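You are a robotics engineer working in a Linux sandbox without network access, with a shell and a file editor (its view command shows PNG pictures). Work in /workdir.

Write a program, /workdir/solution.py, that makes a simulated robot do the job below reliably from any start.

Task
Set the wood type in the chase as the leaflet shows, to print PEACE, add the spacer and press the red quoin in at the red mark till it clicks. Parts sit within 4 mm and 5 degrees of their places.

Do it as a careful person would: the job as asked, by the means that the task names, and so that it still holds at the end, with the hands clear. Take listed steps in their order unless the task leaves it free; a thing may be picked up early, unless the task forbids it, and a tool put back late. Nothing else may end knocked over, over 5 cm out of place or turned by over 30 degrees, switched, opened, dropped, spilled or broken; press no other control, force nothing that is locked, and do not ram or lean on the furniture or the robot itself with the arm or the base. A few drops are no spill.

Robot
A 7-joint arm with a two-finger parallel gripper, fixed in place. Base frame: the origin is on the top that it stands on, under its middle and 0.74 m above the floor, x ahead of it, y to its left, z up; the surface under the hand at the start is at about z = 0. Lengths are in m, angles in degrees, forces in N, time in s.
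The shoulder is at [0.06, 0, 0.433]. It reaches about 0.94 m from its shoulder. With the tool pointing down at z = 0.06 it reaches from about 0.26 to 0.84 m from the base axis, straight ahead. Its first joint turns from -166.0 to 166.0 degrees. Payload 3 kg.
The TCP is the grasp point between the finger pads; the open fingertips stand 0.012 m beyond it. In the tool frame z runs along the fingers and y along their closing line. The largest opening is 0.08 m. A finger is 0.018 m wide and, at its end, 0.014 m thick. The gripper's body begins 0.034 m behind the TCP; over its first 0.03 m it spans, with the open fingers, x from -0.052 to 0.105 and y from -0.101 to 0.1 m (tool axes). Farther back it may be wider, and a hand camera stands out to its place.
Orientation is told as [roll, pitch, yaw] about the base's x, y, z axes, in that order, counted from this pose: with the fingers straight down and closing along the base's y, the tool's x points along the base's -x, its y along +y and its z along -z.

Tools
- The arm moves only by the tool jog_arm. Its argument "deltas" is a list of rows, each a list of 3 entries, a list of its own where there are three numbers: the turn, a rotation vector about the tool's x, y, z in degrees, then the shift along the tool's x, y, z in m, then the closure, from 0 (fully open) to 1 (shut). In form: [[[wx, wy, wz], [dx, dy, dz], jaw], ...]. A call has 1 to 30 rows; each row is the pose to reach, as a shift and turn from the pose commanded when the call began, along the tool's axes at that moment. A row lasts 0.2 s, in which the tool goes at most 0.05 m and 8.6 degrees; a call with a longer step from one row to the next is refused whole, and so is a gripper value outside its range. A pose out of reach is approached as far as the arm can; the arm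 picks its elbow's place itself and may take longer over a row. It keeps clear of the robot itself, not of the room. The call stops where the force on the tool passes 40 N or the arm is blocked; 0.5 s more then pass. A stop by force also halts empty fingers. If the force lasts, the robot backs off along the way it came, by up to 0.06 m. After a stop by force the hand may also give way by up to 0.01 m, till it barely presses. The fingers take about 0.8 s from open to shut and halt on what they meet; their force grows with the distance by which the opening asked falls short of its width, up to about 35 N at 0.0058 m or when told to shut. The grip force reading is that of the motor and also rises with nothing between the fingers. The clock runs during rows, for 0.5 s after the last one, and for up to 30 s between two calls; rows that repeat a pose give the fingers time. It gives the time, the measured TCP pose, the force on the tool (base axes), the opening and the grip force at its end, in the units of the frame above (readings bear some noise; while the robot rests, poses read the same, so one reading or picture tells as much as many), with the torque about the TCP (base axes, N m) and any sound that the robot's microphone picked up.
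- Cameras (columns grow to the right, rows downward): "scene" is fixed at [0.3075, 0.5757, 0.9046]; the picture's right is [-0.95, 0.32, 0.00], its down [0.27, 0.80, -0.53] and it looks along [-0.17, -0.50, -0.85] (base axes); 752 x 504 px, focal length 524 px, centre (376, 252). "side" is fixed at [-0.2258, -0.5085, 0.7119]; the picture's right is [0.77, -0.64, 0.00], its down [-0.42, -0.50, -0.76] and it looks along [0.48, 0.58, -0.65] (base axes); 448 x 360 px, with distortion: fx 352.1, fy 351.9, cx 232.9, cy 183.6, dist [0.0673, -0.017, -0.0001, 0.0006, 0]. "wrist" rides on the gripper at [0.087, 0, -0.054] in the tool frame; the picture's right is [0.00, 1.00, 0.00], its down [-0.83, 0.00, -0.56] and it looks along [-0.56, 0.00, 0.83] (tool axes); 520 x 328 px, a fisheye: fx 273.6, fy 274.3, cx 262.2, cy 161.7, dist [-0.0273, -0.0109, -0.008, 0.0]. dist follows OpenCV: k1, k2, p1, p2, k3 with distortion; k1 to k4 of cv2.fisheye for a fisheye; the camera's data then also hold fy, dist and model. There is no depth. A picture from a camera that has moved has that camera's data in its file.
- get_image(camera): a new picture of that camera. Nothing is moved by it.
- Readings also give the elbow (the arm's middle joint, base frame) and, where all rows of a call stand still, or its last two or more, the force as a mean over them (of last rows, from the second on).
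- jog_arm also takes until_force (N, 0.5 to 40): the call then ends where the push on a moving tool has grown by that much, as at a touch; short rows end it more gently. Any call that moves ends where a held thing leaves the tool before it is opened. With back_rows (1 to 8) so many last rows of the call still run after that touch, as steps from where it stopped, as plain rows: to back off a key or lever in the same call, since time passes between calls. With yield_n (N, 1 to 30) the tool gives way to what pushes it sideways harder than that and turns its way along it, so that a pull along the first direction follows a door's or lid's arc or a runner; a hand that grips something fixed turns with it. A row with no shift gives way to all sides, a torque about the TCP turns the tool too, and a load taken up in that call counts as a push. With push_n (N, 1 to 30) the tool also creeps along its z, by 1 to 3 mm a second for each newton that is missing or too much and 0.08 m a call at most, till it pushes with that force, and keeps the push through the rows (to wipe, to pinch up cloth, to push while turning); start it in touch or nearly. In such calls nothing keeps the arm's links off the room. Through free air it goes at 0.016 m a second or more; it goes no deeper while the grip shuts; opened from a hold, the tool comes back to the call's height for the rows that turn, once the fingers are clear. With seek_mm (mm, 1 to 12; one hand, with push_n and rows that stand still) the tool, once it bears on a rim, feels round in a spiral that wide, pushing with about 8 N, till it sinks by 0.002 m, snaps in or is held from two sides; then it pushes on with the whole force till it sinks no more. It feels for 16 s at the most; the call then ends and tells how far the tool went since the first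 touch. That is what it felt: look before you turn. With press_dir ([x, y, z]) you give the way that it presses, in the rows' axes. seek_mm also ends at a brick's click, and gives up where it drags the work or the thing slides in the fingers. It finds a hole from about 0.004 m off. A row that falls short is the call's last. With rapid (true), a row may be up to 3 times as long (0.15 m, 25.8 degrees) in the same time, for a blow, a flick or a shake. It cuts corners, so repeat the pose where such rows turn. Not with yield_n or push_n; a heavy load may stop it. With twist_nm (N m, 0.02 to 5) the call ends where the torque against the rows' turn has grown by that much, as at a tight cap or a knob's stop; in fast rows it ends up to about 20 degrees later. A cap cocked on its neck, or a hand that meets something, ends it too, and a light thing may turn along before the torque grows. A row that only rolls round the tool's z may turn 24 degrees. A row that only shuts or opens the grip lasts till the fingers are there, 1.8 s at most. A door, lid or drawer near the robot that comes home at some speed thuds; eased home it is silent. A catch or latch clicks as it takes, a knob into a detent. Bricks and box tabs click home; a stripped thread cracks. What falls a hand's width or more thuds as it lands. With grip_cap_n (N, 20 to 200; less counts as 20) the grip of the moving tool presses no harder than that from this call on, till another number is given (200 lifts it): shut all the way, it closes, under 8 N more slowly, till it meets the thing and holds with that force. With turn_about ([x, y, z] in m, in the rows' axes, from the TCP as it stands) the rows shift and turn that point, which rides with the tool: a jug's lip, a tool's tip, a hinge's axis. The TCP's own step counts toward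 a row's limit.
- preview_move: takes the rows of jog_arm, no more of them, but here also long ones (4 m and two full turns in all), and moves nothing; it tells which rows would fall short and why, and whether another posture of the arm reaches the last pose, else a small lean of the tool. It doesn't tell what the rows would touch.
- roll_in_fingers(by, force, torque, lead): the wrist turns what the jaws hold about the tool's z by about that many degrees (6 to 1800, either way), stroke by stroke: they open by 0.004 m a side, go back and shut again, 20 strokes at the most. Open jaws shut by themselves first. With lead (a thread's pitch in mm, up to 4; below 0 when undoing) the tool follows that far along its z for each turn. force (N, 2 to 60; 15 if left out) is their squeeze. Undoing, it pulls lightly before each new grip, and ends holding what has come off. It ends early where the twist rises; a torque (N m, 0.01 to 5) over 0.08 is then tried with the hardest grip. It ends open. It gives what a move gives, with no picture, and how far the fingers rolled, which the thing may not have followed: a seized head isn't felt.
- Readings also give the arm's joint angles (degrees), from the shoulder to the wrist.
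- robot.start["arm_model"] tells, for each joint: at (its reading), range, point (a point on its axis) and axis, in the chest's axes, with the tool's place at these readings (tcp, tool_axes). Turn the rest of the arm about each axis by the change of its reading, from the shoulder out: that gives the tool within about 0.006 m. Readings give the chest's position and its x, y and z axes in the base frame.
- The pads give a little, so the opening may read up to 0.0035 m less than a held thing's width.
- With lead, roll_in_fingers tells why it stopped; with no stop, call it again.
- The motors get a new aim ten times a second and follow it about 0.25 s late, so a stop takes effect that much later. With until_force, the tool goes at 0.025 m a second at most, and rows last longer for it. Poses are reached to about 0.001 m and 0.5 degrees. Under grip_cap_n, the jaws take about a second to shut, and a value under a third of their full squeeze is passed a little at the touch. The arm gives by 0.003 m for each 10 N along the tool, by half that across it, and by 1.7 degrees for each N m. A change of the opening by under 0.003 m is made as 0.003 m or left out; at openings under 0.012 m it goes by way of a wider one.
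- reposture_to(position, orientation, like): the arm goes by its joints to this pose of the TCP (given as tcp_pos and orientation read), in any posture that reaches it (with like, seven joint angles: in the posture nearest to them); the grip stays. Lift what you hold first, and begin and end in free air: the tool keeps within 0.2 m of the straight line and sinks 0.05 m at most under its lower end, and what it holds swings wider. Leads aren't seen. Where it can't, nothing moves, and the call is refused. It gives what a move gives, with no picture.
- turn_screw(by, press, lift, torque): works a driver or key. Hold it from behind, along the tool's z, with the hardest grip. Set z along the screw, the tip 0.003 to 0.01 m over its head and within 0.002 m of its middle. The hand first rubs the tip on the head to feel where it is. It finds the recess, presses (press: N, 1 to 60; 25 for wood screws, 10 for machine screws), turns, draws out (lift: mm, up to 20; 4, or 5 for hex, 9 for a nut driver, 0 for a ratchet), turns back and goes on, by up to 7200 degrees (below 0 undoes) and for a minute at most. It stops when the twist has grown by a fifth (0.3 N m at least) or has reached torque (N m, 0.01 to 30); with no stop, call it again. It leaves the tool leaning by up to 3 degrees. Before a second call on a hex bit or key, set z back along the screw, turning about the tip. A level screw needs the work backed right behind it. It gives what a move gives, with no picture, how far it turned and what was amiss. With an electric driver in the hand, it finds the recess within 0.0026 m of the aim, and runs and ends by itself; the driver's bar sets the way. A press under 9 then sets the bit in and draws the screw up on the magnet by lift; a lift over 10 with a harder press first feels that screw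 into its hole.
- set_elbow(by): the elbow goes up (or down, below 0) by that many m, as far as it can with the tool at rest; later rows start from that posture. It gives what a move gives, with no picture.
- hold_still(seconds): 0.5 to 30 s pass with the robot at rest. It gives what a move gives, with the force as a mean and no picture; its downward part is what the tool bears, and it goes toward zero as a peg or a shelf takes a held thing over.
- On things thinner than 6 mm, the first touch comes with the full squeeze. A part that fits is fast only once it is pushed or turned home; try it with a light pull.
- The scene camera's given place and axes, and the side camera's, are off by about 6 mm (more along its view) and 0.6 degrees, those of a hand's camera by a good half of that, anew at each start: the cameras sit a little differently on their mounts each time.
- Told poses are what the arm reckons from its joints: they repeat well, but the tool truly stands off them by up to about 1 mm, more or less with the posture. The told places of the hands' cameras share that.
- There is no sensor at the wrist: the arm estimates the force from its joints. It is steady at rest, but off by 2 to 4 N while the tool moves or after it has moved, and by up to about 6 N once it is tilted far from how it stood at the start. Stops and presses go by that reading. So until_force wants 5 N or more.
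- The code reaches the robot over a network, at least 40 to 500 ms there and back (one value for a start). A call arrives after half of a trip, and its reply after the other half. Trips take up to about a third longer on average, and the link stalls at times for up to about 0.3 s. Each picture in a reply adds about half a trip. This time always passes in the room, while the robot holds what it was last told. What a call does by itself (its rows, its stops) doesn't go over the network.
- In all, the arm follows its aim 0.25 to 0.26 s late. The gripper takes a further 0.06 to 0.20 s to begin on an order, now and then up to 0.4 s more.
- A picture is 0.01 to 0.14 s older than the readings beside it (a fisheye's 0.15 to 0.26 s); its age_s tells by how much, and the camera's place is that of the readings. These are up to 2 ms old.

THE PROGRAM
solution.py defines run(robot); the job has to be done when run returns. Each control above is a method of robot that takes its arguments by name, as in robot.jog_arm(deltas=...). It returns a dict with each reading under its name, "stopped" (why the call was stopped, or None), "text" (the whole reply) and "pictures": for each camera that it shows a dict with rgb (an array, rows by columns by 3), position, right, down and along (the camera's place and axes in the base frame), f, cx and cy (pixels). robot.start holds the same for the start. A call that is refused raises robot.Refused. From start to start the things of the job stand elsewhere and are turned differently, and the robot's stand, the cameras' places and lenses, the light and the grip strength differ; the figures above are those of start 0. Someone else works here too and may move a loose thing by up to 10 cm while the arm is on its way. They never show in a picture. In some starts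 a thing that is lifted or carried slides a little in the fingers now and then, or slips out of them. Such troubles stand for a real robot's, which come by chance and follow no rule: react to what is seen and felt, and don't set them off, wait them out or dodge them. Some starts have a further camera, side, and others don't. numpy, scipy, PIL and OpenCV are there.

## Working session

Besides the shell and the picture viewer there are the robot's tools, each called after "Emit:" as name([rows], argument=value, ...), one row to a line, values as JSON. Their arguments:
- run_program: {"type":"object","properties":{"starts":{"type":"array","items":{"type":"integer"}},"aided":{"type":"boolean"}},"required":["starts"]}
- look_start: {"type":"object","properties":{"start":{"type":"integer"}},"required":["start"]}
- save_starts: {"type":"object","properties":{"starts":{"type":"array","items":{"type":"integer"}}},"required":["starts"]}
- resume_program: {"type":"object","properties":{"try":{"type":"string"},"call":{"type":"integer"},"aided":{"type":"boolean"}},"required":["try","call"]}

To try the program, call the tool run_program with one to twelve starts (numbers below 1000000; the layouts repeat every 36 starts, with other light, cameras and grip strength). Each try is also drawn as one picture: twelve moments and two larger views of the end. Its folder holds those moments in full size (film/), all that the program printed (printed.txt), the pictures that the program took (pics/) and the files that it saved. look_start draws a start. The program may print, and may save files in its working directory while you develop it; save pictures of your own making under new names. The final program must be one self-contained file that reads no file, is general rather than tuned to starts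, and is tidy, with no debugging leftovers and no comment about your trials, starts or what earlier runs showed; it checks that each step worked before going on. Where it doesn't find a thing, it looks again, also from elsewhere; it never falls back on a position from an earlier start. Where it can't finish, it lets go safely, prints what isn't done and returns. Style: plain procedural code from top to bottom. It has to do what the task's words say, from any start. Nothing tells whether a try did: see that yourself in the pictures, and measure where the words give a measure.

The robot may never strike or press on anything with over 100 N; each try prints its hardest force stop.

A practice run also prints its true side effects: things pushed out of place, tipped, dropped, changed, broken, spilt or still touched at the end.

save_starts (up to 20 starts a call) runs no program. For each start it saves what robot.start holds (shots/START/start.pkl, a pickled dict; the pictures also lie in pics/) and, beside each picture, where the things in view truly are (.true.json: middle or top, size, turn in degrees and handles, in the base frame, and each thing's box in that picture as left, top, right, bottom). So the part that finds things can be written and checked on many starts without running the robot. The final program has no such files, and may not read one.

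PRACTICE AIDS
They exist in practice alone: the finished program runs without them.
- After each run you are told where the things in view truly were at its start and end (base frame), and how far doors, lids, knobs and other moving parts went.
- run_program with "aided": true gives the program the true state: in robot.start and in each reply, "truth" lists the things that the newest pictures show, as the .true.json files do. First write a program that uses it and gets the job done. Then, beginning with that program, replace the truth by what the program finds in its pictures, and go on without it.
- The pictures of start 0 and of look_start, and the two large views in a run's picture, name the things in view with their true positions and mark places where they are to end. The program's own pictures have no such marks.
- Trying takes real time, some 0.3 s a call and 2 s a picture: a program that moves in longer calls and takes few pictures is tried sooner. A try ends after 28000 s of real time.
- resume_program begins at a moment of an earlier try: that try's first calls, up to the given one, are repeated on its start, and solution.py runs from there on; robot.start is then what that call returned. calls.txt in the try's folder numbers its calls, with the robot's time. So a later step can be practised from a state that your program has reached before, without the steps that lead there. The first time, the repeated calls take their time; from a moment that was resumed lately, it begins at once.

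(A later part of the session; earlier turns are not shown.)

```bash
cd /workdir && cat src/h_job.py
```

```text
# ---------------------------------------------------------------- the job
def begin(robot):
    """The state of the job, which all steps share."""
    pictures = robot.start["pictures"]
    job = SimpleNamespace(robot=robot, reply=robot.start, opening=OPEN, lens=pictures["wrist"], mount=np.zeros(6),
                          board=None, chase=None, parts=[], held=None, grip=None, failed=[], clicked=False)
    job.fixed_eyes = [picture["position"] for camera, picture in pictures.items() if camera != "wrist"]
    job.wrist_camera = invert(tool_pose(job)) @ camera_pose(job.lens)
    job.home = joint_angles(job)
    return job


def survey(job):
    """Find the board and everything on it."""
    views = [take_view(job, camera) for camera in job.robot.start["pictures"]]
    list_parts(job, find_board(job, views), board_area(job, 0.07))


def search_near(job, point):
    x, y = grid(*[np.arange(-0.12, 0.121, 0.03)] * 2)
    area, views = np.c_[x + point[0], y + point[1], np.full_like(x, 0.02)][np.hypot(x, y) < 0.13], []
    for _ in range(4):
        look_at(job, area, 0.22, views)
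    if views:
        list_parts(job, views, area)


def search_widely(job):
    area, views = board_area(job, 0.18), []
    for _ in range(14):
        look_at(job, area, 0.24, views)
    if views:
        list_parts(job, views, area)


def is_plain(part):
    """Whether the views leave no doubt about a part: it fits well, and any other guess fits clearly worse."""
    rivals = [guess.score for guess in part.guesses if guess.kind != part.kind
              or angle_between(guess.pose, part.pose @ like_poses(part.kind)).min() > 8]
    simple = part.pose[2, 2] > 0.9999 and part.kind != "spacer"
    return part.quality > 0.3 and max(rivals, default=0) < 0.9 * part.score and (simple or len(part.views) > 1)


def inspect(job, part):
    """Look closely at where a part is thought to be, and note what is there in its stead."""
    kinds = [part.kind] if part.kind in ("spacer", "quoin") else list(GLYPHS)
    views, point, found = [], spot(part.pose), part
    for _ in range(3):
        look_at(job, point[None], 0.15, views)
        forget(job, found)
        if views and (np.abs(spot(invert(job.chase) @ part.pose))[:2] < RAILS_HALF).all():
            refit_chase(job, views)
        found = part_at(job, views, point, kinds) if views else None
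        if found:
            point = spot(found.pose)
            job.parts.append(found)
            if is_plain(found):
                break
    if views and (found is None or found.quality < 0.45 and not is_plain(found)):
        forget(job, found)
        leaning = part_at(job, views, point, kinds, anyhow=True)
        if leaning and leaning.quality > (found.quality + 0.12 if found else 0.25):
            found = leaning
        job.parts += [found] if found else []
    name_parts(job)
    return found


def locate(job, slot):
    """The part for a slot, freshly inspected. Where it is missing, look around its last place, then everywhere."""
    kind, last_place, searches = LINE[slot], None, 0
    for _ in range(12):
        known = [part for part in job.parts if part.kind == kind and part.named and not part.placed]
        if known:
            part = min(known, key=lambda part: length(spot(part.pose) - spot(slot_pose(job, slot))))
            last_place, found = spot(part.pose), inspect(job, part)
            if found and found.named and found.kind == kind:
                return found
            continue
        searches += 1
        if searches == 1 and last_place is not None:
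            search_near(job, last_place)
        elif searches <= 2:
            survey(job)
        elif searches <= 4:
            search_widely(job)
        else:
            break
    raise Unfinished(f"the {kind} was not found")


def make_room(job, slot, origin):
    """Where the robot's pedestal overhangs a slot, slide the board a little way out from under it."""
    if setting_cost(job, slot, np.zeros(2)) < GRAZE_COST:
        return
    goals = np.r_[spot(job.chase)[None], origin + (job.board @ turn(Z, np.arange(0, 360, 30)))[:, :3, 0] * BOARD_SLIDE]
    costs = [sum(setting_cost(job, later, (goal - goals[0])[:2]) for later in range(slot, len(LINE))) for goal in goals]
    if np.argmin(costs):
        slide_board(job, goals[np.argmin(costs)])


def set_part(job, slot):
    """Work on one part, looking after each step, until it is seen to sit in its slot."""
    for _ in range(12):
        part = locate(job, slot)
        error = invert(slot_pose(job, slot)) @ part.pose
        (along, aside, up), askew = spot(error), angle_between(error, like_poses(part.kind)).min()
        if part.kind == "quoin":
            if job.clicked:
                part.placed = True
                return
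            if abs(along) < 5 * MM and abs(aside) < 3 * MM and up < 12 * MM and askew < 20:
                if press_quoin(job, part, slot):
                    continue
        elif abs(aside) < 3 * MM and abs(up) < 3 * MM and askew < 4.5 and along > -2 * CHANNEL_HALF[0]:
            if along > -2.5 * MM:
                part.placed = True
                return
            if push_home(job, part, slot):
                continue
        plan = plan_pick(job, part, slot)
        if plan is None:
            raise Unfinished(f"the hand cannot get at the {part.kind}")
        if pick(job, part, plan):
            deliver(job, slot)
    raise Unfinished(f"the {LINE[slot]} would not sit in its place")


def stand_clear(job):
    """Put down whatever is held, open the hand and take it well away."""
    if holding(job):
        under = BOARD_TOP - lowest(job.held.kind, tool_pose(job) @ invert(job.grip)) - 0.012
        creep(job, shift(z=under) @ tool_pose(job), 7, 3 * MM)
        let_go(job)
    if not travel(job, job.home):
        jog(job, shift(z=0.15) @ tool_pose(job), until_force=10)
    set_jaws(job, OPEN)


def run(robot):
    job = begin(robot)
    try:
        survey(job)
        origin = spot(job.chase)
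        for slot in range(len(LINE)):
            make_room(job, slot, origin)
            set_part(job, slot)
        if length(spot(job.chase) - origin) > 6 * MM:
            slide_board(job, origin)
        print("PEACE is set, and the quoin has clicked home.")
    except (Unfinished, robot.Refused) as reason:
        print(f"Not done: {reason}. Still to be set: {', '.join(LINE[sum(part.placed for part in job.parts):])}.")
    stand_clear(job)
```

```bash
cd /workdir && cat src/a_model.py src/b_arm.py
```

```text
"""Set PEACE in wood type in the chase, add the spacer and lock the line with the quoin.

Lengths are in metres and angles in degrees. A pose is a 4x4 matrix in the base frame, and most
geometric functions take stacks of poses. A solid is a rounded box: (pose, half sizes, radius).
"""
from types import SimpleNamespace

import cv2
import numpy as np
from scipy.optimize import linear_sum_assignment
from scipy.sparse import csr_matrix
from scipy.spatial.transform import Rotation

MM = 0.001
X, Y, Z = np.eye(3)

# ---------------------------------------------------------------- the things of the job
# A part's frame lies in its middle, with z toward the printing face and y toward the letter's top.
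LINE = ["fir", "P", "E", "A", "C", "E", "star", "spacer", "quoin"]  # as on the leaflet, toward the red mark
SPARES = ["N", "R"]
WIDTH = dict(fir=32, P=28, E=26, A=34, C=30, star=36, N=38, R=32, spacer=19, quoin=16)
SIZE = {kind: np.array([width, 42, dict(spacer=19, quoin=21).get(kind, 23)]) * MM for kind, width in WIDTH.items()}
COLOURED = [kind for kind in WIDTH if kind != "spacer"]
RELIEF = 2 * MM
FIR_HALF = [(0, 18.5), (6.6, 6.9), (3.8, 6.9), (10.2, -3.4), (6.1, -3.4), (13.6, -14.4), (2.8, -14.4), (2.8, -18.3)]
C_HALF = [(1.9, 0), (1.5, 6.6), (0.6, 9.3), (-1.1, 10.2), (-2.8, 9.8), (-3.9, 7.8), (-3.9, 3.6), (-13.2, 3.6),
          (-13.2, 14.7), (-8.4, 17.3), (-1.9, 18.3), (4.1, 17.1), (9.1, 13.1), (12.1, 7.2), (13.2, 0)]
GLYPHS = {  # outline and holes of the raised face in mm, mirrored as type is
    "fir": [FIR_HALF + [(-x, y) for x, y in FIR_HALF[:0:-1]]],
    "star": [[((16.6, 7.6)[i % 2] * np.sin(i * np.pi / 5), (16.6, 7.6)[i % 2] * np.cos(i * np.pi / 5) - 1)
              for i in range(10)]],
    "C": [C_HALF + [(x, -y) for x, y in C_HALF[-2:0:-1]]],
    "P": [[(12.2, 18.2), (12.2, 10.6), (10.2, 10.6), (10.2, -10.6), (12.2, -10.6), (12.2, -18.2), (-2.7, -18.2),
           (-2.7, -10.6), (0.6, -10.6), (0.6, -3.7), (-4.3, -3.5), (-8.7, -1.6), (-11.2, 1.9), (-12.2, 7.3),
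           (-11.2, 12.8), (-8.7, 16.3), (-4.3, 18.1)],
          [(0.6, 10.6), (0.6, 3.1), (-1.8, 3.8), (-2.7, 6.9), (-1.8, 10)]],
    "E": [[(11.2, 18.2), (11.2, 10.6), (9.3, 10.6), (9.3, -10.6), (11.2, -10.6), (11.2, -18.2), (-11.2, -18.2),
           (-11.2, -3.2), (-3.8, -3.2), (-3.8, -10.4), (0, -10.4), (0, -2.6), (-2.4, -2.6), (-2.4, 3), (0, 3),
           (0, 10.4), (-3.8, 10.4), (-3.8, 4), (-11.2, 4), (-11.2, 18.2)]],
    "A": [[(-7.2, 18.2), (6.9, 18.2), (13.4, -10.6), (15.2, -10.6), (15.2, -18.2), (1.9, -18.2), (1.9, -10.6),
           (3.9, -10.6), (3.5, -6.9), (-1.9, -6.9), (-2.3, -10.6), (0.1, -10.6), (0.1, -18.2), (-15.2, -18.2),
           (-15.2, -10.6), (-13.5, -10.6)],
          [(0.8, 7), (2.4, -2), (-0.9, -2)]],
    "N": [[(-17.2, 18.2), (-4.9, 18.2), (-4.9, 10.6), (-6.8, 10.6), (-6.8, 0.3), (3.4, 18.2), (17.2, 18.2),
           (17.2, 10.6), (15.2, 10.6), (15.2, -10.6), (17.2, -10.6), (17.2, -18.2), (4.6, -18.2), (4.6, -10.6),
           (6.4, -10.6), (6.4, 1.9), (-4.8, -18.2), (-15.3, -18.2), (-15.3, 10.6), (-17.2, 10.6)]],
    "R": [[(14.2, 18.2), (14.2, 10.6), (12.2, 10.6), (12.2, -10.6), (14.2, -10.6), (14.2, -18.2), (-1, -18.2),
           (-1, -10.6), (1.6, -10.6), (1.6, -3.2), (-1.4, -4.1), (-2.8, -6.7), (-2.8, -18.2), (-14.2, -18.2),
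           (-14.2, -10.6), (-12.7, -10.6), (-12, -4.8), (-9.2, -1.2), (-11.9, 2), (-12.8, 7.7), (-11.7, 13.3),
           (-8.6, 16.7), (-3.6, 18.1)],
          [(1.6, 10.6), (1.6, 2.9), (-1.4, 3.6), (-2.5, 6.8), (-1.4, 10)]],
}

# The board's and the chase's frames lie on the table under their middles; the red mark is toward -x.
BOARD_HALF, BOARD_TOP = np.array([0.36, 0.13]), 0.009
CHASE_ON_BOARD = np.array([0, -0.045, 0])
PLATE_HALF, FLOOR = np.array([0.147, 0.046]), 0.013
RAILS_HALF, RAIL_TOP = np.array([0.13875, 0.0353]), 0.023
CHANNEL_HALF = np.array([0.12485, 0.02165])
LEAFLET_HALF, LEAFLET_LEAN = np.array([0.21, 0.149]), 27

# ---------------------------------------------------------------- the robot
SHOULDER = np.array([0.06, 0, 0.433])
LINKS = [(0, 0, 0), (0, 0, -90), (0, 0.316, 90), (0.0825, 0, 90), (-0.0825, 0.384, -90), (0, 0, 90), (0.088, 0, 90)]
JOINT_SIGN, JOINT_ZERO = np.array([1, 1, 1, -1, 1, -1, 1]), np.array([0, 0, 0, 0, 0, 180, 45])
JOINT_RANGE = np.array([[-164, -99, -164, 6, -164, -33, -209], [164, 99, 164, 174, 164, 179, 119]])
TOOL_LENGTH, TOOL_TURN = 0.207, 135
OPEN, FINGERTIP, FINGER_WIDTH = 0.08, 0.012, 0.018
ARM_SOLIDS = [  # link (7 is the tool), middle, half sizes and radius in mm; the radii hold a margin
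    (3, (0, 0, 0), (0, 0, 55), 75), (4, (0, 0, -260), (0, 0, 50), 70), (4, (0, 80, -130), (0, 0, 70), 40),
    (4, (0, 30, 0), (0, 45, 0), 58), (5, (88, 15, 0), (0, 25, 0), 54), (7, (0, 0, -160), (0, 0, 20), 52),
    (7, (0, 0, -80), (16, 96, 40), 10), (7, (0, 0, -122), (27, 60, 27), 10), (7, (92, 0, -64), (12, 11, 13), 8),
    (7, (55, 0, -82), (33, 10, 10), 8), (7, (-41, 0, -65), (8, 17, 22), 7)]
FINGER_SOLIDS = [(14, -4, 12), (20, -14, -4), (26, -34, -14)]  # thickness, and from where to where along z, in mm
STAND_SOLIDS = [  # pedestal plate, its column, pole, foot, trunk and shoulder
    ((-18, 42, 87), (173, 173, 13), 0), ((-18, 42, 35), (60, 60, 35), 60), ((-163, 170, 600), (0, 0, 500), 45),
    ((20, 0, 110), (40, 22, 10), 97), ((60, 0, 300), (0, 0, 130), 90), ((60, 0, 433), (0, 0, 0), 125)]


class Unfinished(Exception):
    """The job cannot go on."""


# ---------------------------------------------------------------- geometry
def pose_of(rotation=np.eye(3), position=np.zeros(3)):
    pose = np.zeros(np.broadcast_shapes(np.shape(rotation)[:-2], np.shape(position)[:-1]) + (4, 4))
    pose[..., :3, :3], pose[..., :3, 3], pose[..., 3, 3] = rotation, position, 1
    return pose


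def shift(x=0.0, y=0.0, z=0.0):
    return pose_of(position=np.stack(np.broadcast_arrays(x, y, z), -1))


def turn(axis, angle):
    cross = np.cross(np.eye(3), np.asarray(axis, float)[..., None, :])
    angle = np.radians(angle)[..., None, None]
    return pose_of(np.eye(3) + np.sin(angle) * cross + (1 - np.cos(angle)) * cross @ cross)


def flat(x, y, yaw):
    return shift(x, y) @ turn(Z, yaw)


def nudge(step):
    """The pose for a shift (m) and a rotation vector (radians), given as six numbers."""
    return pose_of(Rotation.from_rotvec(step[3:]).as_matrix(), step[:3])


def invert(pose):
    back = np.swapaxes(pose[..., :3, :3], -1, -2)
    return pose_of(back, -(back @ pose[..., :3, 3:])[..., 0])


def spot(pose):
    return pose[..., :3, 3]


def carry_points(pose, points):
    return points @ np.swapaxes(pose[..., :3, :3], -1, -2) + pose[..., None, :3, 3]


def yaw_of(pose):
    return np.degrees(np.arctan2(pose[..., 1, 0], pose[..., 0, 0]))


def angle_between(a, b):
    trace = (a[..., :3, :3] * b[..., :3, :3]).sum((-1, -2))
    return np.degrees(np.arccos(np.clip((trace - 1) / 2, -1, 1)))


def length(vectors):
    return np.sqrt((vectors * vectors).sum(-1))


def unit(vectors):
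    return vectors / (length(vectors)[..., None] + 1e-12)


def grid(*axes):
    """All combinations of the given values, as one flat array for each axis."""
    return [values.ravel() for values in np.meshgrid(*axes, indexing="ij")]


def corners_of(half):
    return np.stack(grid([-1, 1], [-1, 1], [-1, 1]), -1) * half


def gaps(poses, halves, radii, solids):
    """For each row of moving solids (poses: rows x solids x 4 x 4), a lower bound of the gap to the fixed ones."""
    fixed, fixed_half, fixed_radius = (np.array(column) for column in zip(*solids))
    halves = np.broadcast_to(halves, poses.shape[:2] + (3,))
    local = carry_points(invert(fixed), spot(poses).reshape(-1, 3)).reshape((len(fixed),) + poses.shape[:2] + (3,))
    rounding = fixed_radius[:, None, None] + radii
    gap = length(np.maximum(np.abs(local) - fixed_half[:, None, None], 0)) - length(halves) - rounding
    f, row, m = np.nonzero(gap < 0.03)
    own = np.swapaxes(poses[row, m, :3, :3], 1, 2) @ fixed[f, :3, :3]
    crossed = np.cross(np.eye(3)[:, None], own[:, None]).reshape(-1, 9, 3)
    axes = unit(np.concatenate([np.broadcast_to(np.eye(3), own.shape), own, crossed + 1e-9], 1))
    apart = (np.abs(axes @ local[f, row, m][..., None]) - np.abs(axes) @ fixed_half[f][..., None]
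             - np.abs(axes @ np.swapaxes(own, 1, 2)) @ halves[row, m][..., None])[..., 0]
    gap[f, row, m] = np.maximum(gap[f, row, m], apart.max(1, initial=-1) - rounding[f, 0, m])
    return gap.min((0, 2))


def hidden(eyes, points, solids):
    """Whether one of the solids stands between each eye and each point."""
    blocked = np.zeros((len(eyes), len(points)), bool)
    for pose, half, radius in solids:
        start, end = carry_points(invert(pose), eyes)[:, None], carry_points(invert(pose), points)
        faces = (np.array([-1, 1])[:, None, None, None] * (half + radius) - start) / (end - start + 1e-12)
        blocked |= np.maximum(faces.min(0).max(-1), 0) < np.minimum(faces.max(0).min(-1), 1)
    return blocked


# ---------------------------------------------------------------- kinematics and clearance
def link_poses(joints):
    """The poses of the seven links and of the tool."""
    angles, pose, poses = joints * JOINT_SIGN + JOINT_ZERO, pose_of(position=SHOULDER), []
    for i, (offset, rise, twist) in enumerate(LINKS):
        pose = pose @ (shift(offset) @ turn(X, twist) @ shift(z=rise)) @ turn(Z, angles[..., i])
        poses.append(pose)
    return np.stack(poses + [pose @ shift(z=TOOL_LENGTH) @ turn(Z, TOOL_TURN)], -3)


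def joints_for(tool, swivel):
    """Joint angles for a tool pose, NaN out of reach. Swivel turns the wrist out of the arm's plane."""
    flange = tool @ turn(Z, -TOOL_TURN) @ shift(z=-TOOL_LENGTH)
    inward = spot(invert(flange) @ pose_of(position=SHOULDER))
    q7 = swivel - np.degrees(np.arctan2(-inward[..., 1], -inward[..., 0]))
    wrist = flange @ turn(Z, -q7) @ turn(X, -90) @ shift(-LINKS[6][0])
    inward = spot(invert(wrist) @ pose_of(position=SHOULDER))
    upper, fore, knee = LINKS[2][1], LINKS[4][1], LINKS[3][0]
    a, b = np.hypot(upper, knee), np.hypot(fore, knee)
    with np.errstate(invalid="ignore"):
        q4 = np.arccos((a * a + b * b - length(inward) ** 2) / (2 * a * b))
        q4 -= np.pi + np.arctan2(knee, upper) + np.arctan2(knee, fore)
        across = knee - knee * np.cos(q4) - upper * np.sin(q4)
        along = knee * np.sin(q4) - upper * np.cos(q4) - fore
        q5 = np.arcsin(inward[..., 2] / across)
    q6 = np.arctan2(along, across * np.cos(q5)) - np.arctan2(inward[..., 1], inward[..., 0])
    q4, q5, q6 = np.degrees([q4, q5, q6])
    arm = wrist @ turn(Z, -q6) @ turn(X, -90) @ turn(Z, -q5) @ turn(X, 90) @ turn(Z, -q4) @ turn(X, -90)
    back = np.where(arm[..., 2, 0] > 0, -1, 1)
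    q1 = np.degrees(np.arctan2(back * arm[..., 1, 2], back * arm[..., 0, 2]))
    q2 = np.degrees(np.arccos(np.clip(arm[..., 2, 2], -1, 1))) * back
    q3 = np.degrees(np.arctan2(back * arm[..., 2, 1], -back * arm[..., 2, 0]))
    return (np.stack([q1, q2, q3, q4, q5, q6 % 360, (q7 + 180) % 360 - 180], -1) - JOINT_ZERO) * JOINT_SIGN


def postures(ways):
    """For each way (a row of tool poses), the easiest joint angles along it and their strain, inf if none."""
    swivels = np.array([0, -8, 8, -18, 18, -30, 30, -45, 45])
    joints = joints_for(ways[:, None], swivels[:, None])
    room = np.minimum(joints - JOINT_RANGE[0], JOINT_RANGE[1] - joints).min((-1, -2))
    room = np.minimum(room, joints[..., 3].min(-1) - 30)
    leap = np.abs(np.diff(joints, axis=2)).max((-1, -2), initial=0)
    strain = (np.abs(joints[..., 2]).max(-1) / 70) ** 2 + np.abs(swivels) / 60 + np.exp(-np.abs(room) / 5)
    strain = np.where((room > 1.5) & (leap < 35), strain, np.inf)
    best = strain.argmin(1)
    return joints[np.arange(len(ways)), best], strain.min(1)


def solid(frame, middle, half, radius=0.0):
    return frame @ shift(*middle), np.array(half, float), radius


def stand_solids():
    return [solid(np.eye(4), np.array(middle) * MM, np.array(half) * MM, radius * MM)
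            for middle, half, radius in STAND_SOLIDS]


def room_solids(job):
    """What stands tall: the robot's stand, the fixed cameras and, once they are found, the leaflet and walls."""
    solids = stand_solids() + [solid(np.eye(4), eye, (0, 0, 0), 0.06) for eye in job.fixed_eyes]
    if job.board is not None:
        solids += [solid(job.board, (0, 0.9, 1), (2, 0.5, 1)), solid(job.board, (-1.08, 0, 1), (0.5, 2, 1))]
        solids += [solid(job.leaflet, (0, 0, -0.04), (*LEAFLET_HALF, 0.04), job.leaflet_doubt)]
    return solids


def part_solids(job, but=None):
    return [(part.pose, SIZE[part.kind] / 2, 0.0) for part in job.parts if part is not but and part is not job.held]


def all_solids(job, but=None):
    """The room, table, board and chase, and the parts that lie about, except one."""
    solids = room_solids(job) + [solid(np.eye(4), (0, 0, -0.5), (3, 3, 0.5))]
    if job.board is not None:
        solids += [solid(job.board, (0, 0, 0), (*BOARD_HALF, BOARD_TOP)),
                   solid(job.chase, (0, 0, 0), (*(PLATE_HALF + 0.008), FLOOR + MM)),
                   solid(job.chase, (0, 0, 0), (*RAILS_HALF, RAIL_TOP))]
    return solids + part_solids(job, but)


def clearance(joints, opening, solids, load=None):
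    """The gap between the solids and the arm, with its fingers at an opening and a load (pose in tool, half sizes)."""
    frames = link_poses(joints.reshape(-1, 7))
    links, middles, halves, radii = (np.array(column) for column in zip(*ARM_SOLIDS))
    gap = gaps(frames[:, links] @ pose_of(position=middles * MM), halves * MM, radii * MM, solids)
    thick, low, high = np.tile(FINGER_SOLIDS, (2, 1)).T * MM
    aside = (np.broadcast_to(opening, joints.shape[:-1]).reshape(-1, 1) + thick) / 2 * np.repeat([-1, 1], 3)
    halves = np.c_[np.full(6, FINGER_WIDTH), thick, high - low] / 2
    gap = np.minimum(gap, gaps(frames[:, 7:] @ shift(0, aside, (low + high) / 2), halves, np.zeros(6), solids))
    if load is not None:
        gap = np.minimum(gap, gaps(frames[:, 7:] @ load[0], load[1], np.zeros(1), solids))
    return gap.reshape(joints.shape[:-1])


def check_ways(ways, opening, solids):
    """Joint angles, strain and least gap for each way; the gap is -1 where the arm cannot go."""
    joints, strain = postures(ways)
    gap, openings = np.full(len(ways), -1.0), np.broadcast_to(opening, len(ways))[:, None]
    able = np.nonzero(np.isfinite(strain))[0]
    for start in range(0, len(able), 300):
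        rows = able[start:start + 300]
        gap[rows] = clearance(joints[rows], openings[rows], solids).min(1)
    return joints, strain, gap


# ---------------------------------------------------------------- moving
DOWN = turn(Y, 180)


def tool_pose(job):
    """The measured pose of the tool."""
    rotation = Rotation.from_euler("xyz", job.reply["orientation"], degrees=True).as_matrix()
    return pose_of(rotation, job.reply["tcp_pos"]) @ DOWN


def joint_angles(job):
    return np.array(job.reply["joint angles"], float)


def take_reply(job, reply):
    job.reply = reply
    job.clicked = job.clicked or "snap" in str(reply.get("heard"))
    return reply.get("stopped")


def jog(job, goal, step=0.02, **options):
    """Move the tool straight to a pose. Returns why it stopped early, or None."""
    move = invert(tool_pose(job)) @ goal
    swing = Rotation.from_matrix(move[:3, :3]).as_rotvec(degrees=True)
    count = int(np.clip(np.ceil(max(length(spot(move)) / step, length(swing) / 5)), 1, 29))
    shares = [(i + 1) / count for i in range(count)] + [1]
    rows = [[(swing * share).tolist(), (spot(move) * share).tolist(), 1 - job.opening / OPEN] for share in shares]
    return take_reply(job, job.robot.jog_arm(deltas=rows, **options))


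def settle_at(job, goal, tolerance=0.4 * MM):
    """Move through free air to a pose, and correct what the servos leave over."""
    for _ in range(3):
        if jog(job, goal):
            return False
        if length(spot(tool_pose(job)) - spot(goal)) < tolerance and angle_between(tool_pose(job), goal) < 0.4:
            break
    return length(spot(tool_pose(job)) - spot(goal)) < 2 * MM and angle_between(tool_pose(job), goal) < 1.5


def set_jaws(job, opening):
    job.opening = float(np.clip(opening, 0, OPEN))
    take_reply(job, job.robot.jog_arm(deltas=[[[0, 0, 0], [0, 0, 0], 1 - job.opening / OPEN]] * 3))
    return job.reply["gripper_width"]


def joint_line(start, end):
    return np.linspace(start, end, 2 + int(np.abs(end - start).max() / 3))


def find_route(job, goal):
    """Joint-space corners of a clear way to the goal: a shortest path through a roadmap that is checked lazily."""
    solids, start, opening = all_solids(job), joint_angles(job), job.reply["gripper_width"]
    load = None if job.held is None else (invert(job.grip), SIZE[job.held.kind] / 2)
    ends = link_poses(np.array([start, goal]))[:, 7]
    raised = (shift(z=np.array([0.04, 0.08, 0.16]))[:, None] @ ends).reshape(-1, 4, 4)
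    between = link_poses(np.linspace(start, goal, 5)[1:-1])[:, 7]
    between = (shift(z=np.array([0.03, 0.07, 0.14]))[:, None] @ between).reshape(-1, 4, 4)
    bearing, reach, height, yaw = grid(np.arange(-100, 101, 25), [0.36, 0.48], [0.16, 0.3], [-120, -40, 40, 120])
    around = pose_of(position=SHOULDER * X) @ turn(Z, bearing) @ shift(reach, 0, height) @ turn(Z, yaw) @ DOWN
    joints, strain = postures(np.concatenate([raised, between, around])[:, None])
    nodes = np.concatenate([[start, goal], joints[np.isfinite(strain), 0]])
    room = clearance(nodes, opening, solids, load)
    keep = (room > 0.015) | (np.arange(len(nodes)) < 2)
    nodes, room = nodes[keep], room[keep]
    cost = length((nodes[:, None] - nodes) * [1, 1.5, 1, 1, 0.5, 0.5, 0.25]) + 15
    checked = set()
    for _ in range(150):
        best, came = cost[0].copy(), np.zeros(len(nodes), int)
        for _ in range(5):
            through = best[:, None] + cost
            came = np.where(through.min(0) < best, through.argmin(0), came)
            best = np.minimum(best, through.min(0))
        if not np.isfinite(best[1]):
            break
        route = [1]
        while route[0]:
            route.insert(0, came[route[0]])
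        for a, b in set(zip(route, route[1:])) - checked:
            line = joint_line(nodes[a], nodes[b])
            from_ends = np.minimum(np.arange(len(line)), np.arange(len(line))[::-1])
            wanted = np.minimum(min(room[a], room[b]) - MM + from_ends * 1.5 * MM, 0.015)
            if (clearance(line, opening, solids, load) < wanted).any():
                cost[a, b] = np.inf
                break
            checked.add((a, b))
        else:
            return nodes[route]
    return None


def change_posture(job, joints):
    """Move by the joints. Close to its own body the robot refuses that, so the same way is jogged. Returns any stop."""
    tool = link_poses(joints)[7]
    angles = Rotation.from_matrix((tool @ DOWN)[:3, :3]).as_euler("xyz", degrees=True)
    try:
        return take_reply(job, job.robot.reposture_to(position=spot(tool).tolist(), orientation=angles.tolist(),
                                                      like=joints.tolist()))
    except job.robot.Refused:
        return any(jog(job, pose, until_force=15) for pose in link_poses(joint_line(joint_angles(job), joints))[1:, 7])


def travel(job, goal):
    """Go to a posture by a clear way, in short legs. Returns whether the arm got there."""
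    route = find_route(job, goal)
    if route is None:
        return False
    for start, end in zip(route, route[1:]):
        legs = int(np.ceil((np.abs(end - start) / [35, 30, 35, 35, 50, 50, 100]).max()))
        for joints in np.linspace(start, end, legs + 1)[1:]:
            if change_posture(job, joints) or length(spot(tool_pose(job)) - spot(link_poses(joints)[7])) > 0.01:
                return False
    return True
```

```bash
cd /workdir && cat src/f_plan.py; cat dev.py; cat hook_log.py; cat ed.py
```

```text
# ---------------------------------------------------------------- planning grips and places
# A grip is the tool's pose in a part's frame. A way holds the tool's poses from hovering down to its work.
PAD = 8.4 * MM  # from the TCP to the middle of the pads' tips
DEPTHS, DEPTH_COSTS = np.array([3.2, 5.5, 7.5]) * MM, np.array([0.8, 0.1, 0])
PICK_ROOM, RELEASE_ROOM = 9 * MM, 4.5 * MM  # by how much the jaws are wider than the part
SLIDE = 3 * MM  # how far short of its slot a part is lowered
BOARD_SLIDE = 43 * MM
LEEWAY = 2 * MM  # how much of the solids' margins may be given up when there is no other way
REGRIP_COST, GRAZE_COST, DEAD_END = 2.5, 25, 60


def sink_grips(kind, frames, depths):
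    """Grips that point at a part's middle as the frames do, with the pads that deep in its body."""
    relief = RELIEF * Z * (kind in GLYPHS)
    to_face = ((SIZE[kind] - relief) / 2 / (np.abs(frames[..., :3, 2]) + 1e-9)).min(-1)
    return pose_of(position=-relief / 2) @ frames @ shift(z=depths - to_face - PAD)


def square_grips(kind, step=7.5):
    """The grips across each pair of a part's faces, from all around and at each depth, with their costs."""
    across = np.array([turn(Z, angle) for angle in (0, 180, 90, -90)] + [turn(X, 90), turn(X, -90)])
    frames = (across[:, None] @ DOWN @ turn(Y, np.arange(0, 360, step))).reshape(-1, 1, 4, 4)
    return sink_grips(kind, frames, DEPTHS).reshape(-1, 4, 4), np.tile(DEPTH_COSTS, len(frames))


def askew_grips(part):
    """Level grips from any side, which hold a part by its edges where the hand cannot get square to its faces."""
    yaw, tilt, depth = grid(np.arange(0, 360, 7.5), np.arange(-30, 53, 7.5), DEPTHS[1:])
    frames = invert(pose_of(part.pose[:3, :3])) @ turn(Z, yaw) @ DOWN @ turn(Y, tilt)
    grips = sink_grips(part.kind, frames, depth)
    return grips, (skew_of(grips) / 15) ** 2


def skew_of(grips):
    return np.degrees(np.arccos(np.minimum(np.abs(grips[..., :3, 1]).max(-1), 1)))


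def grip_width(kind, grips):
    return np.abs(grips[..., :3, 1]) @ SIZE[kind]


def ways_to(poses, grips):
    """The ways for taking parts at these poses, or for putting them there."""
    upmost = np.abs(poses[..., 2, :3]) == np.abs(poses[..., 2, :3]).max(-1, keepdims=True)
    up = unit((poses[..., :3, :3] @ (np.sign(poses[..., 2, :3]) * upmost)[..., None])[..., 0])
    above = pose_of(position=0.026 * up) @ poses @ grips
    return np.stack([above @ shift(z=-0.025), above, poses @ grips], -3)


def way_costs(job, ways, opening, but):
    """What each way costs: inf where it is barred, and more where the hand has failed before."""
    _, strain, gap = check_ways(ways, opening, all_solids(job, but))
    tightness = np.where(gap > 0, 1.5 * np.exp(-np.abs(gap) / (1.5 * MM)), GRAZE_COST - 2 * gap / MM)
    costs = np.where(gap > -LEEWAY, strain + tightness + 2 * (1 - ways[:, -1, 2, 2] ** 2), np.inf)
    for failed in job.failed:
        costs += 3 * (length(spot(ways[:, -1]) - spot(failed)) < 0.012) * (angle_between(ways[:, -1], failed) < 10)
    return costs


def grip_costs(job, part, poses, grips, room):
    """What it costs to have the hand at a part, for poses of the part and grips that broadcast together."""
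    poses, grips = np.broadcast_arrays(poses, grips)
    tools = poses @ grips
    costs = np.full(tools.shape[:-2], np.inf)
    downward = (tools[..., 2, 2] < -0.57) & (np.abs(tools[..., 2, 1]) < 0.55)
    costs[downward] = way_costs(job, ways_to(poses[downward], grips[downward]),
                                grip_width(part.kind, grips[downward]) + room, part)
    return costs


def slot_pose(job, slot):
    """Where a part of the line belongs. The quoin takes the middle of what the others leave."""
    end = CHANNEL_HALF[0] - sum(WIDTH[kind] for kind in LINE[:slot]) * MM
    size = SIZE[LINE[slot]]
    x = (end - CHANNEL_HALF[0]) / 2 if LINE[slot] == "quoin" else end - size[0] / 2
    return job.chase @ shift(x, 0, FLOOR + size[2] / 2)


def like_poses(kind):
    """The turns that leave a standing part looking the same."""
    return turn(Z, np.array([0] if kind in GLYPHS else [0, 180]))


def finger_way(job, part, touches, direction, stroke, opening):
    """Of the tool poses that touch a part, the best to come down beside it and then push it by a stroke, or None."""
    start = pose_of(position=-4 * MM * direction) @ touches
    above = shift(z=0.02) @ start
    ways = np.stack([above @ shift(z=-0.025), above, start, pose_of(position=stroke * direction) @ touches], 1)
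    costs = way_costs(job, ways, opening, part)
    costs[(costs > GRAZE_COST) | (check_ways(ways[:, :3], opening, all_solids(job))[2] <= 0)] = np.inf
    return ways[np.argmin(costs + 200 * touches[:, 2, 3])] if np.isfinite(costs.min()) else None


def pushing_way(job, part, slot, short):
    """The way for pushing a part home that stands short of its slot, or None.

    The pad of one open finger pushes, since rubber keeps the part from rolling; the other passes over the line.
    """
    back = spot(invert(job.chase) @ slot_pose(job, slot))[0] - short - SIZE[part.kind][0] / 2
    side, tilt, height = grid([-1, 1], np.arange(-30, 53, 7.5), np.array([4, 5.5, 7, 8.5]) * MM)
    touches = (job.chase @ shift(back, 0, RAIL_TOP + height) @ turn(Y, -12) @ turn(Z, 90 * side) @ DOWN
               @ turn(Y, tilt) @ shift(0, -side * OPEN / 2, -FINGERTIP))
    return finger_way(job, part, touches, job.chase[:3, 0], short, OPEN)


def chase_places(job, part, slot, grips):
    """For each grip, the cost of the best place to let go in the channel, and that place in the slot's frame.

    Where the hand has no room at the slot, the part is set down short of it or let go a little above the floor.
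    """
    room = spot(invert(job.chase) @ slot_pose(job, slot))[0] + CHANNEL_HALF[0] - SIZE[part.kind][0] / 2 - MM
    shorts = [0] if part.kind == "quoin" else np.unique(np.minimum([SLIDE, 0.019, 0.06, 0.12], room))
    shorts = [short for short in shorts if short <= SLIDE or pushing_way(job, part, slot, short) is not None]
    highs = np.arange(1, 14 if part.kind == "quoin" else 8, 2) * MM
    short, high, like = grid(shorts, highs, range(len(like_poses(part.kind))))
    places = shift(-short, 0, high) @ like_poses(part.kind)[like]
    extra = (short > SLIDE) * (REGRIP_COST + 1) + short * 20 + high * 200
    costs = np.full((len(places), len(grips)), np.inf)
    for i in np.argsort(extra):
        open_to_better = (costs.min(0) > extra[i] + 1) & (skew_of(grips) < 5)
        costs[i, open_to_better] = extra[i] + grip_costs(job, part, slot_pose(job, slot) @ places[i],
                                                         grips[open_to_better], RELEASE_ROOM)
    return costs.min(0) + 3 * (1 - grips[:, 2, 2] ** 2), places[costs.argmin(0)]


def slid(job, move):
    """The job as it would stand with the board and all the parts moved by a step."""
    after, move = SimpleNamespace(**vars(job)), shift(*move)
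    after.board, after.chase = move @ job.board, move @ job.chase
    after.parts = [SimpleNamespace(kind=part.kind, pose=move @ part.pose) for part in job.parts]
    return after


def setting_cost(job, slot, move):
    """What it costs at best to put a slot's part in once the board has moved, inf if the hand has no room for it."""
    after, (grips, costs) = slid(job, move), square_grips(LINE[slot])
    moving = [solid(after.board, (0, 0, 0), (*BOARD_HALF, BOARD_TOP))] + part_solids(after)
    poses, halves, radii = (np.array(column) for column in zip(*moving))
    to_leaflet = gaps(poses[None], halves, radii, room_solids(job)[-1:])[0]
    after.parts = [moved for moved, part in zip(after.parts, job.parts) if part.placed]
    costs = costs + chase_places(after, SimpleNamespace(kind=LINE[slot]), slot, grips)[0]
    return costs.min() + max(15 - to_leaflet / MM, 0) / 3 * bool(np.any(move))


def free_spots(job, part, count):
    """Spots on the board with room around them, at a handy reach and near the part."""
    x, y = grid(np.arange(-0.32, 0.321, 0.02), np.arange(-0.095, 0.1, 0.019))
    frames = job.board @ shift(x, y, BOARD_TOP)
    solids = room_solids(job) + part_solids(job, part) + [solid(job.chase, (0, 0, 0), (*PLATE_HALF, RAIL_TOP))]
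    room = gaps(frames[:, None] @ shift(z=0.02), np.zeros(3), np.zeros(1), solids)
    merit = np.where(room > 0.036, np.minimum(room, 0.085), -np.inf) - 0.04 * length(spot(frames) - spot(part.pose))
    merit -= (length(spot(frames) - SHOULDER * X) - 0.47) ** 2
    chosen = []
    while len(chosen) < count and np.isfinite(merit.max()):
        chosen.append(merit.argmax())
        merit[length(spot(frames) - spot(frames[chosen[-1]])) < 0.07] = -np.inf
    return frames[chosen]


def board_rests(job, part, slot):
    """Poses on the board where a part can be gripped anew, and what it costs to go on from each."""
    grips, costs = square_grips(part.kind)
    frames = (free_spots(job, part, 5)[:, None] @ turn(Z, np.arange(0, 360, 30))).reshape(-1, 4, 4)
    onward = np.minimum(costs + chase_places(job, part, slot, grips)[0], DEAD_END)
    setting = np.argsort(onward)[:16]
    turning = np.nonzero((np.abs(np.abs(grips[:, 2, 2]) - np.sqrt(0.5)) < 0.01) & (costs == 0))[0]
    rests, later = [], []
    for rest in [rest for kind, rest in RESTS if kind == part.kind]:
        quarters = 1 - round(rest[2, 2])
        useful = turning[grips[turning, 2, 2] * (quarters - 1.5) > 0] if quarters else setting
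        rest_cost = onward.min() + 4 * REGRIP_COST * quarters if quarters else onward[setting]
        rests.append(frames @ rest)
        later.append((grip_costs(job, part, rests[-1][:, None], grips[useful], PICK_ROOM) + rest_cost).min(1))
    return np.concatenate(rests), np.minimum(np.concatenate(later), 2 * DEAD_END) + REGRIP_COST


def board_places(job, part, rests, later, grips):
    """For each grip, the cost of the best place to let go on the board, and that place.

    The hand cannot tilt a whole quarter turn, so a part may be set on an edge from which it tips onto its face.
    """
    tilt = np.degrees(np.arcsin(np.clip((rests[:, None] @ grips)[..., 2, 0], -1, 1)))
    lean = np.clip(np.clip(tilt, -24, 42) - tilt, -16, 16)
    places = rests[:, None] @ turn(grips[:, :3, 1], lean)
    places = shift(z=BOARD_TOP - lowest(part.kind, places)) @ places
    costs = grip_costs(job, part, places, grips, RELEASE_ROOM) + later[:, None] + np.abs(lean) / 20
    return costs.min(0), places[costs.argmin(0), np.arange(len(grips))]


def plan_move(job, part, slot, grips, costs, to_chase=True):
    """Choose among grips with their costs. Returns the grip, the pose to let go at and whether that is in the chase."""
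    options = []
    if to_chase:
        onward, places = chase_places(job, part, slot, grips)
        options.append((costs + onward, slot_pose(job, slot) @ places, True))
    if not options or options[0][0].min() > 2 * REGRIP_COST:
        rests, later = board_rests(job, part, slot)
        if len(rests):
            onward, places = board_places(job, part, rests, later, grips)
            options.append((costs + onward, places, False))
    totals, places, in_chase = min(options, key=lambda option: option[0].min(), default=([np.inf], None, False))
    best = np.argmin(totals)
    if not np.isfinite(totals[best]):
        return None
    return SimpleNamespace(grip=grips[best], place=places[best], in_chase=in_chase, cost=totals[best])


def plan_pick(job, part, slot):
    """Plan with square grips and room to spare, and if that is costly also with less room and with askew grips."""
    best = None
    for (grips, costs), room, extra in ((square_grips(part.kind), PICK_ROOM, 0),
                                        (square_grips(part.kind, 1.5), 5 * MM, 4), (askew_grips(part), 5 * MM, 8)):
        costs = costs + extra + grip_costs(job, part, part.pose, grips, room)
        able = np.argsort(costs)[:min(np.isfinite(costs).sum(), 150)]
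        plan = plan_move(job, part, slot, grips[able], costs[able]) if len(able) else None
        if plan and (best is None or plan.cost < best.cost):
            best = SimpleNamespace(**vars(plan), opening=min(grip_width(part.kind, plan.grip) + room, OPEN))
        if best and best.cost < GRAZE_COST:
            break
    return best


from sol import *; import sol,time,pickle,sys,lay; from mont import mont
def mkjob(st):
    return SimpleNamespace(reply=st,mount=np.zeros(6),board=None,fixed_eyes=[],parts=[],clicked=False,failed=[],held=None,grip=None,chase=None)
def trueboard(s):
    c,yaw,_=lay.board(s); return flat(c[0],c[1],yaw)
def perr(a,b):
    d=invert(b)@a; return (spot(d)*1000).round(1).tolist(),round(float(angle_between(a,b)),1)
import glob
RECS={int(f.split('start')[1].split('/')[0]):f for f in sorted(glob.glob('/workdir/runs/01[56]_start*/rec.pkl'))}
def load(s,f=None):
    L=pickle.load(open(f or RECS[s],'rb')); st=L[0][3]; job=mkjob(st); job.lens=st['pictures']['wrist']
    job.wrist_camera=invert(tool_pose(job))@camera_pose(job.lens)
    job.first=[make_view(job,c,p) for c,p in st['pictures'].items()]; V=[]
    for n,tag,k,o in L[1:]:
        if 'tcp_pos' in o: job.reply=o
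        if n=='get_image':
            v=make_view(job,k['camera'],o['pictures'][k['camera']]); v.tag=tag; v.truth=[dict(t,name=lay.short(t['name'])) for t in o.get('truth',[])]; v.width=job.reply['gripper_width']; V.append(v)
    return job,V
def truths(V):
    T={}
    for v in V:
        for t in v.truth: T[t['name'],tuple(np.round(t['centre'],2))]=t
    return list(T.values())
def draw(v,items,k=2,crop=None):
    im=cv2.resize((255*np.clip(v.lens['rgb'][:,:,::-1]/np.percentile(v.lens['rgb'],99),0,1)**.8).astype(np.uint8),None,fx=k,fy=k,interpolation=cv2.INTER_CUBIC)
    for model,pose,col in items:
        for u in edges_in_view(v,model,pose)[1]: cv2.circle(im,tuple(np.round(((u+.5)*k-.5)*16).astype(int)),12,col,-1,16,4)
    if crop is not None:
        c=(pixels(v,crop[0])*k).astype(int); r=int(crop[1]*274/length(spot(v.pose)-crop[0])*k)
        im=cv2.resize(cv2.getRectSubPix(im,(2*r,2*r),(float(c[0]),float(c[1]))),(crop[2],crop[2]),interpolation=cv2.INTER_AREA)
    return im
import os
def calib(s):
    job,V=load(s); W=[v for v in V if v.tag=='survey']; f=f'/workdir/cache/{s}.pkl'
    p,job.mount,L=pickle.load(open(f,'rb')); set_board(job,p,.004); job.leaflet=L
    for v in V: v.pose=v.told@nudge(job.mount)
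    points = board_area(job, -0.01); points = points[beyond_board(job, points).max(1) < -0.005]
    job.board_colour=np.median(np.concatenate([sample(view.colour, pixels(view, points))[seen_by(view, points, all_solids(job))] for view in W]), 0).astype(np.float32)
    return job,V,W
KIND={k.lower():k for k in WIDTH}
def tilt(p): return np.degrees(np.arccos(np.clip(p[2,2],-1,1)))
def judge(g,t):
    if g is None: return False,'none'
    d=length(spot(g.pose)-t['centre'])*1000; dt=tilt(g.pose)-t['tilt']; dy=(yaw_of(g.pose)-t['yaw']+180)%360-180
    if g.kind=='spacer': dy=(dy+90)%180-90; dt=0 if t['tilt']>45 else dt
    if g.kind=='quoin': dy=(dy+90)%180-90
    if t['tilt']>45: dy=0
    return g.kind==KIND[t['name']] and d<3 and abs(dt)<5 and abs(dy)<5, f"{g.kind} d{d:.1f} t{dt:.0f} y{dy:.0f} s{g.score*1000:.0f} q{g.quality:.2f}"
def truejob(s,sign=1):
    st=lay.start(s); job=mkjob(st); set_board(job,trueboard(s),.004); job.lens=st['pictures']['wrist']
    job.wrist_camera=invert(tool_pose(job))@camera_pose(job.lens); job.fixed_eyes=[p['position'] for c,p in st['pictures'].items() if c!='wrist']
    for t in lay.things(s):
        c=np.array(t['centre'])
        if t['name']=='leaflet':
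            l=spot(invert(job.board)@shift(*c)); job.leaflet=leaflet_poses(job,l[0],l[1]-.0965,(t['yaw']-yaw_of(job.board)+90)%180-90)
        if t['name'] not in KIND: continue
        R=turn(Z,t['yaw'])
        if t['tilt']>150: R=R@turn(Y,180)
        elif t['tilt']>50: R=R@turn(Y,90*sign)
        if 0<abs(t['tilt']-90*round(t['tilt']/90)):
            b=beyond_board(job,c[None])[0]; out=job.board[:3,b.argmax()]*np.sign(job.board[:3,b.argmax()]@(c-spot(job.board)))
            R=turn(np.cross(Z,out),abs(t['tilt']-90*round(t['tilt']/90)))@R
        job.parts.append(SimpleNamespace(kind=KIND[t['name']],pose=shift(*c)@R,placed=False,named=True))
    return job
def gtxt(kind,pose,g):
    T=pose@g; return f"{'xyz'[np.abs(g[:3,1]).argmax()]}{np.degrees(np.arcsin(T[2,0])):.0f}"

class Run:
    def __init__(s,d):
        s.d=glob.glob(f'/workdir/runs/{d}')[0]; s.rec=pickle.load(open(s.d+'/rec.pkl','rb')); s.snap=pickle.load(open(s.d+'/snap.pkl','rb'))
    def job(s,sn):
        st=s.rec[0][3]; job=mkjob(st); job.lens=st['pictures']['wrist']; job.wrist_camera=invert(tool_pose(job))@camera_pose(job.lens)
        job.mount,job.board,job.chase,job.leaflet,job.board_colour,job.grip=[sn[k] for k in('mount','board','chase','leaflet','colour','grip')]; job.leaflet_doubt=.004
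        job.fixed_eyes=[p['position'] for c,p in st['pictures'].items() if c!='wrist']
        for k,p,pl,h in sn['parts']:
            job.parts.append(SimpleNamespace(kind=k,pose=p.copy(),placed=pl,named=True,views=[],guesses=[]))
            if h: job.held=job.parts[-1]
        job.reply=[o for _,_,_,o in s.rec[:sn['n']] if 'tcp_pos' in o][-1]
        return job
    def view(s,job,n):
        """last picture before call n"""
        i=max(i for i in range(n) if s.rec[i][0]=='get_image'); keep=job.reply; job.reply=s.rec[i-1][3]
        c=s.rec[i][2]['camera']; v=make_view(job,c,s.rec[i][3]['pictures'][c]); job.reply=keep; v.n=i
        v.truth=[dict(t,name=lay.short(t['name'])) for t in s.rec[i][3].get('truth',[])]; return v
    def at(s,n,name=None):
        return s.job([x for x in s.snap if x['n']<=n and (name is None or x['name']==name)][-1])
def plot(job,centre,half=.16,px=440,mark=None,extra=()):
    im=np.full((px,px,3),255,np.uint8); F=invert(pose_of(job.board[:3,:3],centre))
    def uv(P): q=carry_points(F,P); return np.c_[px/2+q[:,0]/half*px/2,px/2-q[:,1]/half*px/2]
    def box(pose,h,col,t=1): cv2.polylines(im,[cv2.convexHull(uv(carry_points(pose,corners_of(np.array(h)))).astype(np.int32))],True,col,t,16)
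    box(job.board,(*BOARD_HALF,0),(0,160,220)); box(job.chase,(*RAILS_HALF,0),(0,0,0)); box(job.chase,(*CHANNEL_HALF,0),(0,0,0)); box(*stand_solids()[0][:2],(200,0,0),2); box(job.leaflet,(*LEAFLET_HALF,0),(0,150,0))
    for r in (.25,.8): cv2.circle(im,tuple(uv(SHOULDER[None])[0].astype(int).tolist()),int(r/half*px/2),(200,200,200))
    for p in job.parts:
        box(p.pose,SIZE[p.kind]/2,(0,0,255) if p is mark else (90,90,90)); cv2.putText(im,f"{p.kind}{tilt(p.pose):.0f}",tuple((uv(spot(p.pose)[None])[0]+[-14,4]).astype(int).tolist()),0,.4,(0,0,0))
    for pose,h in extra: box(pose,h,(200,0,200))
    return im
import pickle, time, traceback, sys
LOG=open('log.txt','w'); DEPTH=[0]; REC=[]; JOB=[None]
def say(*a): print(' '*DEPTH[0]+' '.join(str(x) for x in a),file=LOG,flush=True)
def mm(v): return np.round(np.array(v)*1000,1).tolist()
class Rec:
    def __init__(s, r): s.r=r; s.start=r.start; s.Refused=r.Refused; REC.append(('start','',{},r.start)); s.t=0; s.truth={}
    def __getattr__(s, n):
        def f(**k):
            t=time.time()
            try: o=getattr(s.r,n)(**k)
            except s.r.Refused as e:
                say('REFUSED',n,str(e)[:200]); raise
            s.t+=time.time()-t
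            REC.append((n,'',k,o))
            for t in o.get('truth',[]): s.truth[t['name'],tuple(np.round(t['centre'],2)) if 'letter e' in t['name'] else 0]=t
            if o.get('stopped') and 'as much as was asked' not in o['stopped']: say('#',len(REC)-1,'STOP',n,o['stopped'][:70],o['contact_force'])
            if o.get('heard'): say('#',len(REC)-1,'HEARD',o['heard'],n,o.get('contact_force'))
            return o
        return f
def ptxt(p):
    if p is None: return 'None'
    j=JOB[0]; q=invert(j.chase)@p.pose
    return f"{p.kind}{mm(spot(q))} y{yaw_of(q):.1f} t{np.degrees(np.arccos(np.clip(q[2,2],-1,1))):.0f} q{p.quality:.2f} s{p.score*1000:.0f} v{len(p.views)}"
def etxt(d): return f"{mm(spot(d))} {np.round(Rotation.from_matrix(d[:3,:3]).as_rotvec(degrees=True),1).tolist()}"
def ttxt(p):
    T=list(JOB[0].robot.truth.values())
    if not T or p is None: return ''
    t=min([t for t in T if t['size'][1]==.042],key=lambda t:length(spot(p.pose)-t['centre']))
    return f"| true {t['name'][:8]} d{mm((spot(p.pose)-t['centre'])@JOB[0].chase[:3,:3])} y{(yaw_of(p.pose)-t['yaw']+180)%360-180:.0f} t{t['tilt']}"
def wrap(name,after=None,before=None,enter=False):
    g=globals(); f=g[name]
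    def w(*a,**k):
        b=before(*a) if before else None
        if enter: say(f'{name} #{len(REC)}',b if isinstance(b,str) else ''); DEPTH[0]+=1
        try: r=f(*a,**k)
        finally: DEPTH[0]-=enter
        if after:
            t=after(r,b,*a)
            if t: say(name+':',t)
        return r
    g[name]=w
def force(j): return np.round(np.array(j.reply['contact_force'])@j.chase[:3,:3],1).tolist()
def plantxt(r,b,j,part,slot):
    if r is None: return 'NONE'
    ax='xyz'[np.abs(r.grip[:3,1]).argmax()]; t=lambda P:f"{np.degrees(np.arcsin((P@r.grip)[2,0])):.0f}"
    return f"{ax} {t(part.pose)}->{t(r.place)} {'chase' if r.in_chase else 'board'} {mm(spot(invert(slot_pose(j,slot))@r.place))} c{r.cost:.1f}"
wrap('begin',lambda r,b,*a:JOB.__setitem__(0,r))
for n in('survey','search_near','search_widely','deliver','push_home','press_quoin','stand_clear','slide_board','check_line'):
    if n in globals(): wrap(n,enter=True)
wrap('set_part',before=lambda j,s:LINE[s],enter=True)
wrap('list_parts',lambda r,b,j,*a:'; '.join(ptxt(p)+('' if p.named else ' UNNAMED') for p in j.parts if not p.placed))
wrap('inspect',lambda r,b,j,p:f'#{len(REC)} '+ptxt(r)+ttxt(r))
wrap('plan_pick',plantxt)
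wrap('pick',lambda r,b,j,p,g:f"{r} w{j.reply['gripper_width']} hover {etxt(invert(b)@p.pose)}",lambda j,p,g:p.pose.copy(),enter=True)
wrap('measure_grip',lambda r,b,j,v:etxt(pose_of(b[:3,:3].T)@j.grip@invert(b)@pose_of(b[:3,:3])*0+invert(pose_of(position=spot(invert(b))))@invert(j.grip)@b@pose_of(position=spot(invert(b))))+f" q{agreement(j,[v],j.held.kind,j.held.pose)[1]:.2f}"+ttxt(j.held),lambda j,v:j.grip.copy())
wrap('refit_chase',lambda r,b,j,v:f"{r} {etxt(invert(b)@j.chase)}",lambda j,v:j.chase.copy())
wrap('creep',lambda r,b,j,g,f,s:f"#{len(REC)-1} {mm((spot(tool_pose(j))-spot(g))@j.chase[:3,:3])} F{force(j)} {'stop' if j.reply['stopped'] else ''}")
wrap('go_to',lambda r,b,*a:None if r else 'FAILED')
wrap('travel',lambda r,b,*a:None if r else 'FAILED')
wrap('settle_at',lambda r,b,j,g,*a:None if r else 'FAILED '+etxt(invert(g)@tool_pose(j))+str(j.reply['joint angles']))
SNAP=[]
def snap(name,j,**k): SNAP.append(dict(name=name,n=len(REC),mount=j.mount.copy(),board=j.board,chase=j.chase,leaflet=j.leaflet,colour=j.board_colour,grip=j.grip,held=j.held and j.held.kind,parts=[(p.kind,p.pose.copy(),p.placed,p is j.held) for p in j.parts],**k))
for n in ('measure_grip','inspect','pick','refit_chase'):
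    wrap(n,lambda r,b,j,*a,n=n:snap(n+'>',j),lambda j,*a,n=n:snap(n,j))
_run=run
def run(robot):
    robot=Rec(robot); t0=time.time()
    try: _run(robot)
    except Exception: traceback.print_exc(); say(traceback.format_exc())
    say('real',round(time.time()-t0),'in calls',round(robot.t),'calls',len(REC),'robot time',JOB[0].reply['time_s'])
    pickle.dump(REC,open('rec.pkl','wb')); pickle.dump(SNAP,open('snap.pkl','wb'))
import glob
def sub(a,b,count=1):
    hits=[f for f in glob.glob('/workdir/src/*.py') if a in open(f).read()]
    assert len(hits)==1,(a,hits); s=open(hits[0]).read(); assert s.count(a)==count,(a,s.count(a)); open(hits[0],'w').write(s.replace(a,b))
def setdef(name,text):
    """replace a top-level def (text may hold several defs, or be empty)"""
    hits=[f for f in glob.glob('/workdir/src/*.py') if f'\ndef {name}(' in '\n'+open(f).read()]
    assert len(hits)==1,(name,hits); s=open(hits[0]).read(); i=('\n'+s).index(f'\ndef {name}('); j=s.find('\n\n\n',i); j=len(s) if j<0 else j+3
    open(hits[0],'w').write(s[:i]+(text.strip('\n')+'\n\n\n' if text.strip() else '')+s[j:])
```

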